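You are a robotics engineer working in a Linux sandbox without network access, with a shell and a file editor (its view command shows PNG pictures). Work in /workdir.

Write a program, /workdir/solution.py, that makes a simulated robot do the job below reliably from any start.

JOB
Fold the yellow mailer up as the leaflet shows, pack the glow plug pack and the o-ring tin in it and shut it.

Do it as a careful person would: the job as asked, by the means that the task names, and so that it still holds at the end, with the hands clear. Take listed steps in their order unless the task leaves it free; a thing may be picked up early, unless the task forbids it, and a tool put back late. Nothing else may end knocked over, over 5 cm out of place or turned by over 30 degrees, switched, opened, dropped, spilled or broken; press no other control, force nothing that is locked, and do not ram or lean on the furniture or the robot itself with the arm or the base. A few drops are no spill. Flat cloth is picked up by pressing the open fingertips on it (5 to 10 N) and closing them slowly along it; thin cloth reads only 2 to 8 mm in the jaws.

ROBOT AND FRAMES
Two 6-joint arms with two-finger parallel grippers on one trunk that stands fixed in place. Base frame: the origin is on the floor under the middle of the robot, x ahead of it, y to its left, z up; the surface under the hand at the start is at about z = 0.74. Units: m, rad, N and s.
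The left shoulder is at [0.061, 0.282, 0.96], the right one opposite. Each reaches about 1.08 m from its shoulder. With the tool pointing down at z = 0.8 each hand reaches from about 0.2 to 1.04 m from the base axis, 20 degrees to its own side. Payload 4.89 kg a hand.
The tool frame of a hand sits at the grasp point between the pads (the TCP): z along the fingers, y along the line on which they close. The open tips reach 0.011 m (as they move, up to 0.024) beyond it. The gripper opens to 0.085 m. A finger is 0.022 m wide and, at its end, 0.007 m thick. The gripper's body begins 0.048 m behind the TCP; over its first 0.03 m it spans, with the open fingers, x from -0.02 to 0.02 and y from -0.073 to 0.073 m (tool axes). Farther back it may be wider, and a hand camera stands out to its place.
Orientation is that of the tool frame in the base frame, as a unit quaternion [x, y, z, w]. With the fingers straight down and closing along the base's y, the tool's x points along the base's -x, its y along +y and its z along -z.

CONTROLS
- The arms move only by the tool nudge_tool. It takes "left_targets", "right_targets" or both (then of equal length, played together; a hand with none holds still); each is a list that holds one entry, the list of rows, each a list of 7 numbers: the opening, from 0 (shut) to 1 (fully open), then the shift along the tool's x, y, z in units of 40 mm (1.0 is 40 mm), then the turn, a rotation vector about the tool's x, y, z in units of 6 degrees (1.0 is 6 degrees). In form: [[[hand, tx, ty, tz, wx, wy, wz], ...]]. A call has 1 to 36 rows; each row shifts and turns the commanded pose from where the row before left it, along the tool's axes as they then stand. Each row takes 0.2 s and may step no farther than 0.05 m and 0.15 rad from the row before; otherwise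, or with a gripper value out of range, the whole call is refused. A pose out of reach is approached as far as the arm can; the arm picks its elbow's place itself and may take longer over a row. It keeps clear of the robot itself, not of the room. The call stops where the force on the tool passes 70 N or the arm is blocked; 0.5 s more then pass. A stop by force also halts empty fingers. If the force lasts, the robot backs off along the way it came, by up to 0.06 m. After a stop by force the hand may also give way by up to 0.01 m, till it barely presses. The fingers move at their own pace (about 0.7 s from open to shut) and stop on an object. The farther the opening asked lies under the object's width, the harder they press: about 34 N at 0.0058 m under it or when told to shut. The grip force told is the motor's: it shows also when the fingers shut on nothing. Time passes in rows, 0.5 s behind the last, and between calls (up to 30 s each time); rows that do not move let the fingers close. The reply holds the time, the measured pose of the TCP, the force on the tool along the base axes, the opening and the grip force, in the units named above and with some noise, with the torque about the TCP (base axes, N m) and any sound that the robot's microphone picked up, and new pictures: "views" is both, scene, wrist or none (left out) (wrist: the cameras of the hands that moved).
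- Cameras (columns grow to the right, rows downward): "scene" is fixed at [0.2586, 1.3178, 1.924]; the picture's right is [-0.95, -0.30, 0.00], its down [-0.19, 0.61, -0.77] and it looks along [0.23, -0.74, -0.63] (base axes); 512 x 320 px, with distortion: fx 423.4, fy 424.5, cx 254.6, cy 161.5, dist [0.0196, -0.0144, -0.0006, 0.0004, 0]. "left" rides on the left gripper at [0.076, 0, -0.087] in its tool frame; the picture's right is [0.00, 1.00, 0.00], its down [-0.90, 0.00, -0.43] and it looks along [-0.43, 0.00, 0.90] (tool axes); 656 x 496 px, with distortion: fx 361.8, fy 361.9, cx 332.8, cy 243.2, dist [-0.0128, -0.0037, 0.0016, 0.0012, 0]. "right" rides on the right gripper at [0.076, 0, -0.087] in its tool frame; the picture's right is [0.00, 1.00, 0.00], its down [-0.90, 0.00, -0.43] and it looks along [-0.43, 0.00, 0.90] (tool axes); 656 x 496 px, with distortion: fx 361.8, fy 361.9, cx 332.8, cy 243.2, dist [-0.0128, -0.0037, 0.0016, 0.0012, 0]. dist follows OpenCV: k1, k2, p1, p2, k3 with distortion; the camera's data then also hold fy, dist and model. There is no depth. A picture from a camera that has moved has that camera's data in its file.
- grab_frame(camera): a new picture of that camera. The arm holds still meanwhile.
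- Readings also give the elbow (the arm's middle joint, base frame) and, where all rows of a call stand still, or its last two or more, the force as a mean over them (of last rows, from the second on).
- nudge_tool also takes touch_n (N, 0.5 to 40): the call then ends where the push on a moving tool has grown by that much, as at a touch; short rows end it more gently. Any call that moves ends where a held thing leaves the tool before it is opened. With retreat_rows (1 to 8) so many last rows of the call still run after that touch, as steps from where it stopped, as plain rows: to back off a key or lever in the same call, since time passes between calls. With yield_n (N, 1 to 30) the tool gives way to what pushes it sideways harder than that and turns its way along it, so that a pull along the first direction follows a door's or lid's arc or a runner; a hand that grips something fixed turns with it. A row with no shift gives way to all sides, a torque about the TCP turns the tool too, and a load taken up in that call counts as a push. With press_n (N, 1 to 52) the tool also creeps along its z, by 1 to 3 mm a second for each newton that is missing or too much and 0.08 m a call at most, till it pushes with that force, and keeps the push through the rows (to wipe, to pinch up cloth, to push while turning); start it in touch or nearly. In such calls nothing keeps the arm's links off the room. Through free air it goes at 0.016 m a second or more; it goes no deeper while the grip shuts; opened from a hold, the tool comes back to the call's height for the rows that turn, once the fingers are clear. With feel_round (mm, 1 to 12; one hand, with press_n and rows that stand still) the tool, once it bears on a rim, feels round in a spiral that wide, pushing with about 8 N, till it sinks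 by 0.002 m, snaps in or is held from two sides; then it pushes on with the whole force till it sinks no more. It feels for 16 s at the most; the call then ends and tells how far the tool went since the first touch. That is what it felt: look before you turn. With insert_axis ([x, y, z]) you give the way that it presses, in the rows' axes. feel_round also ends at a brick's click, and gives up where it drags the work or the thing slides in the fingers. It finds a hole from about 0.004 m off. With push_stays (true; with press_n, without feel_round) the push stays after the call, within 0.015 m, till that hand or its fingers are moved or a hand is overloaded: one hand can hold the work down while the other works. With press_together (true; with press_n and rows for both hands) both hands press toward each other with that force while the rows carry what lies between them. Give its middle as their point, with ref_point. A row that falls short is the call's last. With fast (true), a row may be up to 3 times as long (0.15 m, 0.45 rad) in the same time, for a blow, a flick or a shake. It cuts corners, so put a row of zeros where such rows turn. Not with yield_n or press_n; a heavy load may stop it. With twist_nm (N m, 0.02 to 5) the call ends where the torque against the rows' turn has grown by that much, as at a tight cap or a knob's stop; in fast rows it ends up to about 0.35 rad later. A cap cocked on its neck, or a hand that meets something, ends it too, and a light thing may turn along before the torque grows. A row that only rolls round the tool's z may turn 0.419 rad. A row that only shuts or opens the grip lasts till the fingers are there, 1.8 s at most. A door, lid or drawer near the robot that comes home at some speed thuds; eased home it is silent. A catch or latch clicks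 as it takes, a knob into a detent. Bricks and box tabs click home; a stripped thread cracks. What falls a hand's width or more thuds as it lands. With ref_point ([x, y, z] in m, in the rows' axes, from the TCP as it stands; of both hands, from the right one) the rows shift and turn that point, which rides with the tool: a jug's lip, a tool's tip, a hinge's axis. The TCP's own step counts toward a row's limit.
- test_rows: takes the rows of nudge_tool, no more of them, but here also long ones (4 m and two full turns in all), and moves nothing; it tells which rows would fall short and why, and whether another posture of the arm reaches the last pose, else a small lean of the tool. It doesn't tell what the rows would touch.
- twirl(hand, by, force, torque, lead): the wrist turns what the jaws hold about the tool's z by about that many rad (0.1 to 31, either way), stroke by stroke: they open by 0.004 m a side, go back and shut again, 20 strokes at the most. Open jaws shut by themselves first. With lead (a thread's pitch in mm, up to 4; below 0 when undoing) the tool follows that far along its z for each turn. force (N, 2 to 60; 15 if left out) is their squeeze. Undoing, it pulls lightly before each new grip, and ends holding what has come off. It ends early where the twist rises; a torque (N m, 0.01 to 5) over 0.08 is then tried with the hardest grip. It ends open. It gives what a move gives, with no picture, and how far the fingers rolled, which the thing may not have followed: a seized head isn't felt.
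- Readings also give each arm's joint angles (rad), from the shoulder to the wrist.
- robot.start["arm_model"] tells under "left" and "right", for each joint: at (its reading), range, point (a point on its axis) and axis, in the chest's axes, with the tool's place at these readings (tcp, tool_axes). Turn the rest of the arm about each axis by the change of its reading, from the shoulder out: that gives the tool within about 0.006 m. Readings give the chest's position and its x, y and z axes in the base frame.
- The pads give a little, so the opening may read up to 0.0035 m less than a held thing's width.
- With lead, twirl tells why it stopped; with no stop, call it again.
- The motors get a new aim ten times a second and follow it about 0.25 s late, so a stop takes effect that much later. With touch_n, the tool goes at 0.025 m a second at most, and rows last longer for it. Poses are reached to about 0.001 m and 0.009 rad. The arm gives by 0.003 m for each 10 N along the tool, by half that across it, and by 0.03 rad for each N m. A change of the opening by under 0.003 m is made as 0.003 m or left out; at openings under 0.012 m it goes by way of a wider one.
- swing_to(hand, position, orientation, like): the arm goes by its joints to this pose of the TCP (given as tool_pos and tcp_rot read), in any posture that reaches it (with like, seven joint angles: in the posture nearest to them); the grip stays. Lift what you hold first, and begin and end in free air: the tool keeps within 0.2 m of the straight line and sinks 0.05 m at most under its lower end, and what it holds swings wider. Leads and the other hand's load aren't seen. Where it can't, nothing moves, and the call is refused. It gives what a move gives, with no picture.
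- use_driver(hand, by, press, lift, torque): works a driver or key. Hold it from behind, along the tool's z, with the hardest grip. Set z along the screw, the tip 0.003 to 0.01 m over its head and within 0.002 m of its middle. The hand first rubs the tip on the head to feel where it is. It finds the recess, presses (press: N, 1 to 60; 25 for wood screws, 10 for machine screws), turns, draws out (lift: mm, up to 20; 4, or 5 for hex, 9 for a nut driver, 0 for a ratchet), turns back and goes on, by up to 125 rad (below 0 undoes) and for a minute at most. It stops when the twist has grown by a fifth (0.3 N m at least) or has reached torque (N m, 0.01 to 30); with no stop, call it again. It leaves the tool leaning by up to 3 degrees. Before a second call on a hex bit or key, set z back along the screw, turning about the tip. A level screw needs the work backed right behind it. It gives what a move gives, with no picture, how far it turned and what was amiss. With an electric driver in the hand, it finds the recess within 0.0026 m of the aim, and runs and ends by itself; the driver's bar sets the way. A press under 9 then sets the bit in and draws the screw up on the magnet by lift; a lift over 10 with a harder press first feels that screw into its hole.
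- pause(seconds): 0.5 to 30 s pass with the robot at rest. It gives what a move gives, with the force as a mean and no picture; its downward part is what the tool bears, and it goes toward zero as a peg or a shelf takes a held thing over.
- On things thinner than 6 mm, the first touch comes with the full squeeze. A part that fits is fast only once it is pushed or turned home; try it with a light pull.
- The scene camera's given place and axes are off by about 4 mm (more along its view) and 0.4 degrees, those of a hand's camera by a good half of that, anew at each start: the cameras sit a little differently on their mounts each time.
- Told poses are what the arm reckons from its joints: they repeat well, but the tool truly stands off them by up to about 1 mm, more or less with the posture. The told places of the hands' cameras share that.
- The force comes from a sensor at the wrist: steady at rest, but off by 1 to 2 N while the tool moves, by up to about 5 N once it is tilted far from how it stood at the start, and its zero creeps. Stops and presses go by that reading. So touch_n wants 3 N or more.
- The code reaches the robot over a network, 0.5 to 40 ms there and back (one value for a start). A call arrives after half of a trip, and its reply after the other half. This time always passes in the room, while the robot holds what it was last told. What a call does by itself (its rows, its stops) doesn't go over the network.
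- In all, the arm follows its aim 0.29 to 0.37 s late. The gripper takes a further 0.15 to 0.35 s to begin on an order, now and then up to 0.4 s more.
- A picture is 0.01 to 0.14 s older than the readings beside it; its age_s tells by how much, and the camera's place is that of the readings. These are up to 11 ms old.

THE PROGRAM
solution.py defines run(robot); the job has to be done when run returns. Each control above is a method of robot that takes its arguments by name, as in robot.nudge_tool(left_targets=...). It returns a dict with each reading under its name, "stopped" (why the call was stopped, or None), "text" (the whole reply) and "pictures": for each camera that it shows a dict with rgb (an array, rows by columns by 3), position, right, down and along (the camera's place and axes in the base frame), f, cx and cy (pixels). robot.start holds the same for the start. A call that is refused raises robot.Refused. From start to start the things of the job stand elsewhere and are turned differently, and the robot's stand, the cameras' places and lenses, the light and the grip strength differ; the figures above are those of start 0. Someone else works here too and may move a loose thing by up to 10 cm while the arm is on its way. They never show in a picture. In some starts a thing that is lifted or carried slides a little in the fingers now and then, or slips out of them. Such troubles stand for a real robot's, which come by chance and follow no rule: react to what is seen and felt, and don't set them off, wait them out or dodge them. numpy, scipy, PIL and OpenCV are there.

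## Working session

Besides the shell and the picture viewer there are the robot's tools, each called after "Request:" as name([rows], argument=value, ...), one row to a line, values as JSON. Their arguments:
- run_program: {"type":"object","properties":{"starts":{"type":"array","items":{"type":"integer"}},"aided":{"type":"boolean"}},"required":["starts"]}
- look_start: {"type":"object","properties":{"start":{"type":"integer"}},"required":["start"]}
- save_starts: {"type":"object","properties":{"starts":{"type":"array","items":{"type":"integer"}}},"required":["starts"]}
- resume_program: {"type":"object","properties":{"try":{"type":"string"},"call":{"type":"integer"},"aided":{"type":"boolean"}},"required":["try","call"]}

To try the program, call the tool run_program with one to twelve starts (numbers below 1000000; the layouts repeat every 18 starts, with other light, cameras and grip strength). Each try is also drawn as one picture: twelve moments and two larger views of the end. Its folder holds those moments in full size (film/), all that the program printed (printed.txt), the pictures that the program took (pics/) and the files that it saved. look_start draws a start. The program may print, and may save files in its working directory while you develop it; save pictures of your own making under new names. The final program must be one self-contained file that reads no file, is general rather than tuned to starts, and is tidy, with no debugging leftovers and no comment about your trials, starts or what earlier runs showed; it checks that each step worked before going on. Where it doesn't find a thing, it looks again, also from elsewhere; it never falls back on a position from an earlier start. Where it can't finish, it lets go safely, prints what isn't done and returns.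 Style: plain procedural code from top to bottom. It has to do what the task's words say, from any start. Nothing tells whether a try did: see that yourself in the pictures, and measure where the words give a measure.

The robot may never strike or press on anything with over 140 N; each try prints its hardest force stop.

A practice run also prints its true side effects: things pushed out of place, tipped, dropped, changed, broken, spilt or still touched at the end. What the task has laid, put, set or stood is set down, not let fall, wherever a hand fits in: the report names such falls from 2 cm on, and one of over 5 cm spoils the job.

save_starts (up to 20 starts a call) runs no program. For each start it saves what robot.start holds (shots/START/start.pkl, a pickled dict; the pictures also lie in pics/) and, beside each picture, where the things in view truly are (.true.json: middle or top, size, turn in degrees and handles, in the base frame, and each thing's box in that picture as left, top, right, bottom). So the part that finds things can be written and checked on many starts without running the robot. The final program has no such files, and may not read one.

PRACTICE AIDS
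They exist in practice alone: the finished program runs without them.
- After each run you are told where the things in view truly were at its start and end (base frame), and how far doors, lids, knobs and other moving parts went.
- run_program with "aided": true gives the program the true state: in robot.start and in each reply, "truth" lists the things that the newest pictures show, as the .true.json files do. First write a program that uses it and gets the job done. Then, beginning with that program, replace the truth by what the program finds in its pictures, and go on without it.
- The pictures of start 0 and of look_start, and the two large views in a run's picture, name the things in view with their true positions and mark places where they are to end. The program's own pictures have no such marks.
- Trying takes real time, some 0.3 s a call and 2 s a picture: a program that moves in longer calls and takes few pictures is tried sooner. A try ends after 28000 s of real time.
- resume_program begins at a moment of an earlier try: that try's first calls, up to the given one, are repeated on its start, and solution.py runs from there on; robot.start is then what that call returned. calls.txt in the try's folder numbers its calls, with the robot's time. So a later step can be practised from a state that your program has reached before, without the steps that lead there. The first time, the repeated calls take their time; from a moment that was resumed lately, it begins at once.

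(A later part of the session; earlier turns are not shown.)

View /workdir/tmp/a.png

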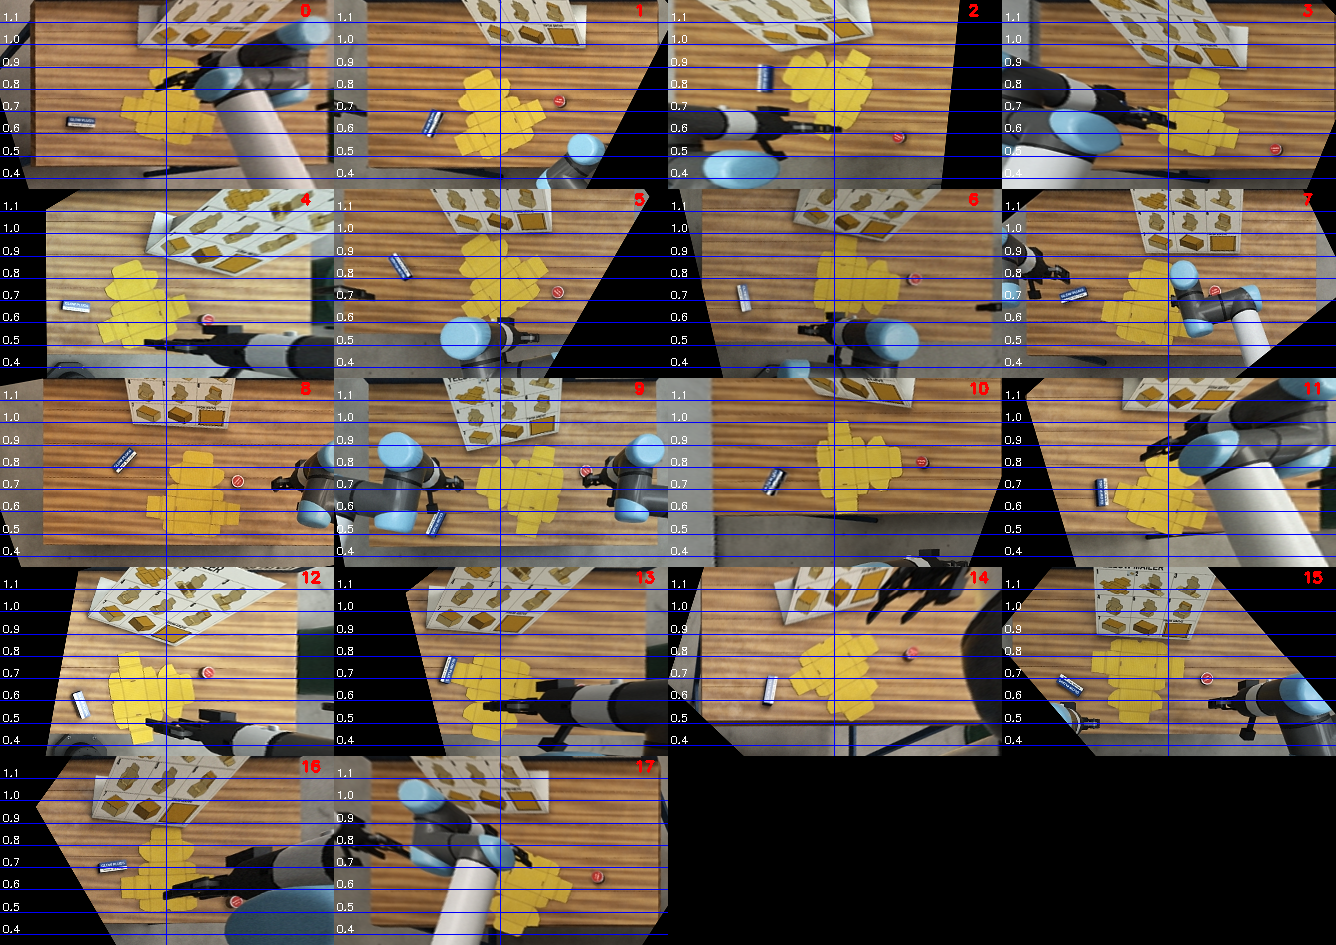

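```bash
cd /workdir; cat > core.py <<'EOF'
import numpy as np
import cv2
from scipy.spatial.transform import Rotation as Rot

np.set_printoptions(suppress=True, precision=1)
HANDS = ('left', 'right')
UP = np.array([0, 0, 1.0])
rad, deg = np.radians, np.degrees
S = {}


def sind(a): return np.sin(rad(a))
def cosd(a): return np.cos(rad(a))
def turn(v): return Rot.from_rotvec(rad(np.array(v, float))).as_matrix()


def measured(h):
    st = S['st']
    return 1000 * np.array(st[h + '_tool_pos'], float), Rot.from_quat(st[h + '_tcp_rot']).as_matrix()


def force(h):
    return S['axes'].T @ np.array(S['st'][h + '_contact_force'], float)


def begin(robot):
    S.update(robot=robot, st=robot.start, org=np.array([0, 0, 740.0]), axes=turn([0, 0, -90]), T={})
    S['cmd'] = {h: measured(h) for h in HANDS}
    S['gap'] = {h: float(np.clip(1000 * robot.start[h + '_width'], 0, 85)) for h in HANDS}
    note(robot.start)


def call(name, **kw):
    st = getattr(S['robot'], name)(**kw)
    note(st)
    if name != 'grab_frame':
        S['st'] = st
        if st['stopped'] and 'as was asked' not in st['stopped']: print('   stopped:', st['stopped'])
    return st


def reach(gap):
    return np.interp(gap, [0, 8, 17, 34, 51, 68, 85], [23.9, 24.6, 24.6, 23.3, 20.9, 16.9, 11.1])


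def attitude(roll, lx, ly):
    return turn([-ly, lx, 0]) @ turn([0, 0, roll]) @ np.array([[0, -1, 0], [-1, 0, 0], [0, 0, -1.0]])


def to_pose(w):
    R = S['axes'] @ attitude(*w[3:6])
    return S['org'] + S['axes'] @ np.array(w[:3], float) - R[:, 2] * reach(w[6]), R


def to_way(p, R, gap):
    A = S['axes'].T @ R
    back = -A[:, 2]
    lean = deg(np.arccos(np.clip(back[2], -1, 1))) * back[:2] / max(np.hypot(*back[:2]), 1e-9)
    cam = turn([lean[1], -lean[0], 0]) @ A[:, 0]
    tip = S['axes'].T @ (p + R[:, 2] * reach(gap) - S['org'])
    return np.array([*tip, deg(np.arctan2(cam[0], -cam[1])), *lean, gap])


def aim(h):
    return to_way(*S['cmd'][h], S['gap'][h])


def where(h):
    return to_way(*measured(h), S['gap'][h])


def rows_for(ways, step):
    here = {h: aim(h) for h in ways}
    poses = {h: [S['cmd'][h] + (S['gap'][h],)] for h in ways}
    for k in range(len(next(iter(ways.values())))):
        n = 1
        for h in ways:
            d = np.array(ways[h][k], float) - here[h]
            swing = np.hypot(d[4], d[5]) + abs(d[3])
            n = max(n, (np.linalg.norm(d[:3]) + 0.4 * np.hypot(d[4], d[5])) / step, swing / 7.5)
        n = int(np.ceil(n))
        for h in ways:
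            goal = np.array(ways[h][k], float)
            for i in range(1, n + 1):
                w = here[h] + (goal - here[h]) * i / n
                poses[h].append(to_pose(w) + (w[6],))
            here[h] = goal
    rows = {h: [[b[2] / 85, *(a[1].T @ (b[0] - a[0]) / 40), *(deg(Rot.from_matrix(a[1].T @ b[1]).as_rotvec()) / 6)]
                for a, b in zip(poses[h], poses[h][1:])] for h in ways}
    return rows, poses


def move(ways, step=35, **kw):
    rows, poses = rows_for(ways, step)
    total = len(next(iter(rows.values())))
    for i in range(0, total, 36):
        st = call('nudge_tool', **{h + '_targets': [rows[h][i:i + 36]] for h in rows}, **kw)
        for h in ways:
            p, R, S['gap'][h] = poses[h][min(i + 36, total)]
            S['cmd'][h] = (p, R)
            mp, mR = measured(h)
            if st['stopped']:
                S['cmd'][h] = (mp, R if Rot.from_matrix(R.T @ mR).magnitude() < 0.015 else mR)
        if st['stopped']:
            return False
    return True


def go(h, *ways, **kw):
    return move({h: list(ways)}, **kw)


def shift(h, d, **kw):
    return go(h, aim(h) + np.array([*d, 0, 0, 0, 0]), **kw)


def settle(*hands):
    """In free air: take the commanded pose from the readings."""
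    for h in hands:
        S['cmd'][h] = measured(h)


def still(h, n=3, gap=None, **kw):
    if gap is not None: S['gap'][h] = gap
    return call('nudge_tool', **{h + '_targets': [[[S['gap'][h] / 85, 0, 0, 0, 0, 0, 0]] * n]}, **kw)


def corner(P, n, roll, lx, ly, gap=0):
    """The waypoint at which the part of the fingertips that leads along n lies at P."""
    g = gap / 2
    pts = np.array([[a * x, b * (g + y), z] for x, y, z in ((11, 6.2, 0), (7, 12.5, -5.5)) for a in (1, -1) for b in (1, -1)])
    pts = pts @ attitude(roll, lx, ly).T
    lead = pts @ (np.array(n, float) / np.linalg.norm(n))
    return np.array([*(np.array(P, float) - pts[lead > lead.max() - 0.05].mean(0)), roll, lx, ly, gap])


def press(h, newton):
    down = S['cmd'][h][1].T @ -UP
    still(h, 8, press_n=newton, push_stays=True, insert_axis=list(down))


def hold(h, x, y, roll, lx, ly, gap=0, newton=35, z=3, via=110):
    w = corner((x, y, z + 4), -UP, roll, lx, ly, gap)
    go(h, w + [0, 0, via, 0, 0, 0, 0], w)
    press(h, newton)


def unhold(h, rise=110):
    shift(h, (0, 0, 30), step=15)
    settle(h)
    shift(h, (0, 0, rise - 30))


# ---- development aids
def note(st):
    if st.get('truth'):
        S['T'] = {t['name'].replace('yellow mailer ', ''): t for t in st['truth']}


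def true_frame():
    T = S['T']
    m = T['yellow mailer']
    ys = [m['yaw']]
    for n, o in (('right outer wall', 90), ('left outer wall', -90), ('front wall', -180), ('back wall', 0)):
        if n in T: ys.append(m['yaw'] + (deg(np.arctan2(T[n]['axis'][1], T[n]['axis'][0])) + o - m['yaw'] + 180) % 360 - 180)
    ys = [y for y in ys if abs(y - m['yaw']) < 2]
    if 'right outer wall' in T and 'left outer wall' in T:
        d = np.array(T['right outer wall']['pivot']) - T['left outer wall']['pivot']
        ys += [m['yaw'] + (deg(np.arctan2(d[1], d[0])) - m['yaw'] + 180) % 360 - 180] * 2
    S['org'] = np.array([m['centre'][0] * 1000, m['centre'][1] * 1000, 740])
    S['axes'] = turn([0, 0, np.mean(ys)])


def angles():
    T = S['T']
    if 'yellow mailer' not in T: return ''
    short = lambda n: ''.join(w[0] for w in n.split()) if ' ' in n else n
    m = T['yellow mailer']
    A = turn([0, 0, m['yaw']])
    loc = lambda p: A.T @ (np.array(p) - m['centre']) * 1000
    out = {short(n): T[n]['now'] for n in sorted(T) if 'now' in T[n]}
    for side in ('left', 'right'):
        if 'bw' not in out and side + ' back ear' in T:
            p = loc(T[side + ' back ear']['pivot']); out['bw~'] = deg(np.arctan2(p[2], p[1] - 51.4))
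        if 'lid' not in out and side + ' lid wing' in T:
            b = out.get('bw', out.get('bw~', 0)); p = loc(T[side + ' lid wing']['pivot'])
            out['lid~'] = deg(np.arctan2(p[2] - 59.4 * sind(b), p[1] - 51.4 - 59.4 * cosd(b))) - b
    d = S['axes'].T @ (np.array(m['centre']) * 1000 - S['org'])
    return ' '.join(f'{k}={v:.0f}' for k, v in out.items() if abs(v) > 0.9) + f" |d{d[:2]} {m['yaw']:.0f} t{m['tilt']}"


def show(tag, *hs):
    print(tag, *[f"{h[0]}:{where(h)[:3]} F{force(h)}" for h in hs], angles())


def snap(*cams):
    for c in cams: call('grab_frame', camera=c)
EOF
cat > ops.py <<'EOF'


def drag(h, side, goal, yaw):
    """Turn and slide the flat blank by its side wall."""
    w = np.array([side * 113, 0, 8, -90 * side, 0, 0, 76])
    go(h, w + [0, 0, 90, 0, 0, 0, 0], w)
    shift(h, (0, 0, -12), step=2, touch_n=3)
    still(h, 5, press_n=14)
    w = aim(h)
    org0, yaw0 = S['org'].copy(), deg(np.arctan2(S['axes'][1, 0], S['axes'][0, 0]))
    n = int(np.ceil(max(np.linalg.norm(goal - org0[:2]) / 10, abs(yaw - yaw0) / 3, 1)))
    poses = []
    for t in np.linspace(0, 1, n + 1):
        S['org'] = org0 + t * np.array([*(goal - org0[:2]), 0])
        S['axes'] = turn([0, 0, yaw0 + t * (yaw - yaw0)])
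        poses.append(to_pose(w))
    rows = [[w[6] / 85, *(a[1].T @ (b[0] - a[0]) / 40), *(deg(Rot.from_matrix(a[1].T @ b[1]).as_rotvec()) / 6)] for a, b in zip(poses, poses[1:])]
    for i in range(0, n, 36):
        call('nudge_tool', **{h + '_targets': [rows[i:i + 36]]}, press_n=14)
    S['cmd'][h] = poses[-1]
    unhold(h, 90)


def seat(h, P, inward, newton):
    """Stand the shut fingertips on the table beside the cut edge at P and push on that edge."""
    roll = 0 if inward[0] == 0 else 90 * inward[0]
    inward = np.array([*inward, 0.0])
    w = corner(np.array([*P, 5.0]) - 7 * inward, inward, roll, 0, 0)
    go(h, w + [0, 0, 80, 0, 0, 0, 0], w)
    shift(h, (0, 0, -10), step=2, touch_n=3)
    shift(h, 7.5 * inward, step=3)
    for _ in range(12):
        push = -force(h) @ inward
        if push > newton - 1:
            return True
        shift(h, inward * np.clip((newton - push) / 3, 0.7, 2))
    return False


def arc(h, inward, radius, angles, shorten=0):
    w = aim(h)
    go(h, *[w + [*(np.array(inward) * (radius - (radius - shorten * min(a / 20, 1)) * cosd(a))), (radius - shorten * min(a / 20, 1)) * sind(a), 0, 0, 0, 0] for a in angles])


def on_wall(side, x, a, r, roll, lx, ly, gap=0):
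    """Fingertips on the outer face of the front (side -1) or back (+1) wall."""
    n = np.array([0, -side * sind(a), cosd(a)])
    return corner(np.array([x, side * (51.4 + r * cosd(a)), 1.4 + r * sind(a)]) - 1.4 * n, n, roll, lx, ly, gap)


def front_wall():
    hold('left', -10, 30, -45, -25, 0, newton=40)
    true_frame()
    seat('right', (25, -110.5), (0, 1), 11)
    arc('right', (0, 1), 59, range(5, 66, 5))
    show('lifted', 'right')
    go('right', [25, -130, 58, 0, 0, 0, 0], [25, -130, 20, 0, 20, -20, 0])
    settle('right'); true_frame()
    go('right', on_wall(-1, 35, 20, 50, 0, 20, -30), *[on_wall(-1, 35, a, 50, 0, 20, min(0, (a - 100) / 2)) for a in range(40, 131, 10)], on_wall(-1, 35, 132, 50, 0, 20, 0), step=6)
    show('over', 'right')
    go('right', *[on_wall(-1, 35, a, 50, 0, 20, -10) for a in (115, 100, 85, 75)], [35, -100, 120, 0, 0, 0, 0], step=12)
    show('front', 'right')
    unhold('left')


def back_wall():
    true_frame()
    hold('left', -25, -8, -45, -10, 0, newton=30)
    go('right', [120, 0, 120, 0, 0, 0, 0])
    seat('right', (20, 263), (0, -1), 5)
    show('seated', 'right')
    w = aim('right')
    for part in ((1, 2, 4, 7, 10), (15, 20), (25, 30, 35, 40), (45, 50, 55, 60)):
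        go('right', *[w + [0, -(211.6 - (211.6 - min(a, 20) * 0.2) * cosd(a)), (211.6 - min(a, 20) * 0.2) * sind(a), 0, 0, 0, 0] for a in part])
        show(f'a{part[-1]}', 'right')
    shift('right', (0, 60, 0))
    show('free')
EOF
cat core.py ops.py > solution.py; cat >> solution.py <<'EOF'

def run(robot):
    begin(robot); true_frame()
    drag('right', 1, np.array([570,-20.]), -70); show('drag')
    true_frame()
    drag('right', 1, np.array([560,0.]), -90); show('drag')
    true_frame()
    go('right',[150,-100,120,0,0,0,0])
    front_wall()
    back_wall()
EOF
```

```text
(no output)
```

Request:
run_program(starts=[16], aided=true)

```text
start 16: the program ran to its end; ended at 71 s after 39 calls; force stops 0; side effects: spares mailer is still touched; picture: runs/012_start16/film.png
truly, at the start (base frame, m): yellow mailer middle [0.612, 0.0, 0.741], turned -89.0 degrees; glow plug pack middle [0.701, 0.25, 0.748], turned -83.0 degrees; yellow mailer inside top [0.616, 0.0, 0.743], turned -89.0 degrees; o-ring tin middle [0.539, -0.286, 0.748], turned -61.0 degrees; yellow mailer left inner wall middle [0.608, 0.178, 0.741], turned to -0.0 degrees (shut 90.0, open 0.0); yellow mailer left wall top middle [0.609, 0.146, 0.741], turned to -0.0 degrees (shut 90.0, open 0.0); yellow mailer left front ear middle [0.531, 0.101, 0.741], turned to -0.0 degrees (shut 90.0, open 0.0); yellow mailer right inner wall middle [0.616, -0.178, 0.741], turned to -0.0 degrees (shut 90.0, open 0.0); yellow mailer left outer wall middle [0.61, 0.113, 0.741], turned to -0.0 degrees (shut 90.0, open 0.0); yellow mailer right wall top middle [0.616, -0.146, 0.741], turned to -0.0 degrees (shut 90.0, open 0.0); yellow mailer right back ear middle [0.694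, -0.101, 0.741], turned to 0.0 degrees (shut 90.0, open 0.0); yellow mailer right outer wall middle [0.615, -0.113, 0.741], turned to -0.0 degrees (shut 90.0, open 0.0); yellow mailer left back ear middle [0.69, 0.104, 0.741], turned to 0.0 degrees (shut 90.0, open 0.0); yellow mailer front wall middle [0.532, -0.002, 0.741], turned to 0.0 degrees (shut 90.0, open 0.0); yellow mailer right lid wing middle [0.775, -0.09, 0.741], turned to 0.0 degrees (shut 90.0, open 0.0); yellow mailer right front ear middle [0.535, -0.104, 0.741], turned to -0.0 degrees (shut 90.0, open 0.0)
truly, at the end (base frame, m): yellow mailer middle [0.575, 0.001, 0.741], turned -91.0 degrees; glow plug pack middle [0.701, 0.25, 0.748], turned -83.0 degrees; yellow mailer inside top [0.579, 0.001, 0.743], turned -91.0 degrees; yellow mailer front wall middle [0.494, 0.002, 0.742], turned to 0.0 degrees (shut 90.0, open 0.0); yellow mailer back wall middle [0.656, 0.0, 0.741], turned to -0.0 degrees (shut 90.0, open 0.0); yellow mailer left outer wall middle [0.577, 0.114, 0.742], turned to 0.1 degrees (shut 90.0, open 0.0); yellow mailer left front ear middle [0.497, 0.104, 0.742], turned to 0.0 degrees (shut 90.0, open 0.0); yellow mailer left back ear middle [0.656, 0.102, 0.742], turned to 0.1 degrees (shut 90.0, open 0.0); yellow mailer left wall top middle [0.577, 0.147, 0.742], turned to 0.0 degrees (shut 90.0, open 0.0); yellow mailer right outer wall middle [0.573, -0.112, 0.742], turned to 0.1 degrees (shut 90.0, open 0.0); yellow mailer right front ear middle [0.494, -0.1, 0.742], turned to 0.0 degrees (shut 90.0, open 0.0); yellow mailer right back ear middle [0.653, -0.103, 0.742], turned to 0.0 degrees (shut 90.0, open 0.0); yellow mailer left inner wall middle [0.577, 0.179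, 0.742], turned to -0.0 degrees (shut 90.0, open 0.0); yellow mailer right wall top middle [0.573, -0.145, 0.742], turned to 0.2 degrees (shut 90.0, open 0.0); yellow mailer lid middle [0.735, -0.001, 0.746], turned to 4.8 degrees (shut 90.0, open 0.0); yellow mailer left lid wing middle [0.737, 0.092, 0.746], turned to -0.0 degrees (shut 90.0, open 0.0)
truly, parts that move: yellow mailer left inner wall turns from 90 (shut) to 0 (open) degrees: -0 at the start, -0 to -0 on the way, -0 at the end; yellow mailer left wall top turns from 90 (shut) to 0 (open) degrees: -0 at the start, -0 to -0 on the way, 0 at the end; yellow mailer left front ear turns from 90 (shut) to 0 (open) degrees: -0 at the start, -0 to -0 on the way, 0 at the end; yellow mailer right inner wall turns from 90 (shut) to 0 (open) degrees: -0 at the start, -0 to -0 on the way, -0 at the end; yellow mailer left outer wall turns from 90 (shut) to 0 (open) degrees: -0 at the start, -0 to 0.1 on the way, 0.1 at the end; yellow mailer right wall top turns from 90 (shut) to 0 (open) degrees: -0 at the start, -0 to 0.2 on the way, 0.2 at the end; yellow mailer right back ear turns from 90 (shut) to 0 (open) degrees: 0 at the start, 0 to 0 on the way, 0 at the end; yellow mailer right outer wall turns from 90 (shut) to 0 (open) degrees: -0 at the start, -0 to 0.1 on the way, 0.1 at the end
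   stopped: stopped in row 2 (right hand): the held thing left the tool; the commanded pose is now the measured one
drag  |d[-3.2 32. ] -83 t0
   stopped: stopped in row 2 (right hand): the held thing left the tool; the commanded pose is now the measured one
drag  |d[-1. 14.] -91 t0
lifted r:[ 25.5 -83.2  53.7] F[ 0.1 -0.3 -0.3]  |d[-0.  1.] -91 t0
over r:[ 29.1 -30.3  41.4] F[0.3 0.  0.1]  |d[0. 0.] -91 t0
front r:[  35.1 -100.5  120.2] F[ 0.  -0.2 -0.5]  |d[0. 0.] -91 t0
seated r:[ 20.3 274.3   0.2] F[0.7 5.5 0.4]  |d[0. 0.] -91 t0
a10 r:[ 20.7 270.1  37.8] F[-1.  10.7  0.7] bw=4 lid=8 tf=3 |d[0. 0.] -91 t0
a20 r:[ 20.7 259.   73.1] F[0.6 9.6 2.2] bw=8 lid=15 tf=8 |d[0. 0.] -91 t0
a40 r:[ 21.1 219.5 132.8] F[ 0.   0.  -0.8] lid=5 |d[0. 0.] -91 t0
a60 r:[ 21.  164.5 179.3] F[ 0.7 -0.4 -0.1] lid=5 |d[0. 0.] -91 t0
free lid=5 |d[0. 0.] -91 t0
```

```bash
cd /workdir; python3 - <<'EOF'
s=open('ops.py').read()
s=s.replace("-90 * side, 0, 0, 76])","90 * side, 0, 0, 85])")
s=s.replace("roll = 0 if inward[0] == 0 else 90 * inward[0]","roll = 0 if inward[0] else 90")
s=s.replace("""    for part in ((1, 2, 4, 7, 10), (15, 20), (25, 30, 35, 40), (45, 50, 55, 60)):""","""    for part in ((1, 2, 4, 7, 10, 15, 20, 25, 30), (35, 40, 45, 50, 55, 60), (65,70,75,80,85,90)):""")
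s=s.replace("min(a, 20) * 0.2","min(a, 20) * 0.12")
s=s.replace("""    shift('right', (0, 60, 0))
    show('free')""","""    go('right', *[w + [0, -(211.6 - r * cosd(a)), r * sind(a), 0, 0, 0, 0] for a, r in ((80,209),(70,209.5),(60,210.5),(50,213),(45,218),(40,225))])
    show('free')""")
open('ops.py','w').write(s)
EOF
cat core.py ops.py > solution.py; cat >> solution.py <<'EOF'

def run(robot):
    begin(robot); true_frame()
    drag('right', 1, np.array([570,-20.]), -70); show('drag')
    true_frame()
    drag('right', 1, np.array([560,0.]), -90); show('drag')
    true_frame()
    go('right',[150,-100,120,0,0,0,0])
    front_wall()
    back_wall()
EOF
```

```text
(no output)
```

Request:
run_program(starts=[16], aided=true)

```text
start 16: the program ran to its end; ended at 79 s after 40 calls; force stops 0; side effects: spares mailer is still touched; picture: runs/013_start16/film.png
truly, at the start (base frame, m): yellow mailer middle [0.612, 0.0, 0.741], turned -89.0 degrees; glow plug pack middle [0.701, 0.25, 0.748], turned -83.0 degrees; yellow mailer inside top [0.616, 0.0, 0.743], turned -89.0 degrees; o-ring tin middle [0.539, -0.286, 0.748], turned -61.0 degrees; yellow mailer left inner wall middle [0.608, 0.178, 0.741], turned to -0.0 degrees (shut 90.0, open 0.0); yellow mailer left wall top middle [0.609, 0.146, 0.741], turned to -0.0 degrees (shut 90.0, open 0.0); yellow mailer left front ear middle [0.531, 0.101, 0.741], turned to -0.0 degrees (shut 90.0, open 0.0); yellow mailer right inner wall middle [0.616, -0.178, 0.741], turned to -0.0 degrees (shut 90.0, open 0.0); yellow mailer left outer wall middle [0.61, 0.113, 0.741], turned to -0.0 degrees (shut 90.0, open 0.0); yellow mailer right wall top middle [0.616, -0.146, 0.741], turned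 to -0.0 degrees (shut 90.0, open 0.0); yellow mailer right back ear middle [0.694, -0.101, 0.741], turned to 0.0 degrees (shut 90.0, open 0.0); yellow mailer right outer wall middle [0.615, -0.113, 0.741], turned to -0.0 degrees (shut 90.0, open 0.0); yellow mailer left back ear middle [0.69, 0.104, 0.741], turned to 0.0 degrees (shut 90.0, open 0.0); yellow mailer front wall middle [0.532, -0.002, 0.741], turned to 0.0 degrees (shut 90.0, open 0.0); yellow mailer right lid wing middle [0.775, -0.09, 0.741], turned to 0.0 degrees (shut 90.0, open 0.0); yellow mailer right front ear middle [0.535, -0.104, 0.741], turned to -0.0 degrees (shut 90.0, open 0.0)
truly, at the end (base frame, m): yellow mailer middle [0.57, -0.001, 0.741], turned -89.0 degrees; glow plug pack middle [0.701, 0.25, 0.748], turned -83.0 degrees; yellow mailer inside top [0.574, -0.001, 0.743], turned -89.0 degrees; yellow mailer front wall middle [0.49, -0.003, 0.742], turned to 0.1 degrees (shut 90.0, open 0.0); yellow mailer back wall middle [0.652, 0.001, 0.742], turned to 0.3 degrees (shut 90.0, open 0.0); yellow mailer left outer wall middle [0.568, 0.112, 0.742], turned to 0.0 degrees (shut 90.0, open 0.0); yellow mailer left front ear middle [0.489, 0.1, 0.742], turned to 0.0 degrees (shut 90.0, open 0.0); yellow mailer left back ear middle [0.648, 0.103, 0.742], turned to -0.0 degrees (shut 90.0, open 0.0); yellow mailer left wall top middle [0.568, 0.145, 0.742], turned to 0.0 degrees (shut 90.0, open 0.0); yellow mailer right outer wall middle [0.573, -0.114, 0.742], turned to 0.0 degrees (shut 90.0, open 0.0); yellow mailer right front ear middle [0.493, -0.105, 0.742], turned to 0.0 degrees (shut 90.0, open 0.0); yellow mailer right back ear middle [0.652, -0.102, 0.742], turned to 0.0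 degrees (shut 90.0, open 0.0); yellow mailer left inner wall middle [0.567, 0.177, 0.742], turned to -0.0 degrees (shut 90.0, open 0.0); yellow mailer tuck flap middle [0.806, 0.004, 0.746], turned to 0.3 degrees (shut 90.0, open 0.0); yellow mailer right wall top middle [0.573, -0.147, 0.742], turned to 0.1 degrees (shut 90.0, open 0.0); yellow mailer lid middle [0.731, 0.002, 0.743], turned to 1.7 degrees (shut 90.0, open 0.0)
truly, parts that move: yellow mailer left inner wall turns from 90 (shut) to 0 (open) degrees: -0 at the start, -0 to -0 on the way, -0 at the end; yellow mailer left wall top turns from 90 (shut) to 0 (open) degrees: -0 at the start, -0 to -0 on the way, 0 at the end; yellow mailer left front ear turns from 90 (shut) to 0 (open) degrees: -0 at the start, -0 to -0 on the way, 0 at the end; yellow mailer right inner wall turns from 90 (shut) to 0 (open) degrees: -0 at the start, -0 to -0 on the way, -0 at the end; yellow mailer left outer wall turns from 90 (shut) to 0 (open) degrees: -0 at the start, -0 to -0 on the way, 0 at the end; yellow mailer right wall top turns from 90 (shut) to 0 (open) degrees: -0 at the start, -0 to 0.1 on the way, 0.1 at the end; yellow mailer right back ear turns from 90 (shut) to 0 (open) degrees: 0 at the start, 0 to 0 on the way, 0 at the end; yellow mailer right outer wall turns from 90 (shut) to 0 (open) degrees: -0 at the start, -0 to -0 on the way, 0 at the end
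drag  |d[-2.  17.8] -77 t0
   stopped: stopped in row 2 (right hand): the held thing left the tool; the commanded pose is now the measured one
drag  |d[1. 9.] -89 t0
lifted r:[ 25.1 -88.3  48. ] F[ 0.1 -0.6 -0.5]  |d[0. 0.] -89 t0
over r:[ 28.4 -30.7  42.1] F[ 0.5 -0.3  0. ]  |d[0. 0.] -89 t0
front r:[  34.5 -100.2  120.4] F[ 0.5 -0.1 -0.2]  |d[0. 0.] -89 t0
seated r:[ 19.2 269.3   0.1] F[ 0.   4.9 -0.1]  |d[0. 0.] -89 t0
a30 r:[ 18.8 237.5 104.5] F[ 0.4 -0.2 -0.5] lid=2 |d[0. 0.] -89 t0
a60 r:[ 18.4 160.8 180.9] F[ 0.3  0.1 -0.6] lid=2 |d[0. 0.] -89 t0
a90 r:[ 19.1  56.6 209.3] F[ 0.5 -0.3 -0.3] lid=2 |d[0. 0.] -89 t0
free  |d[0. 0.] -89 t0
```

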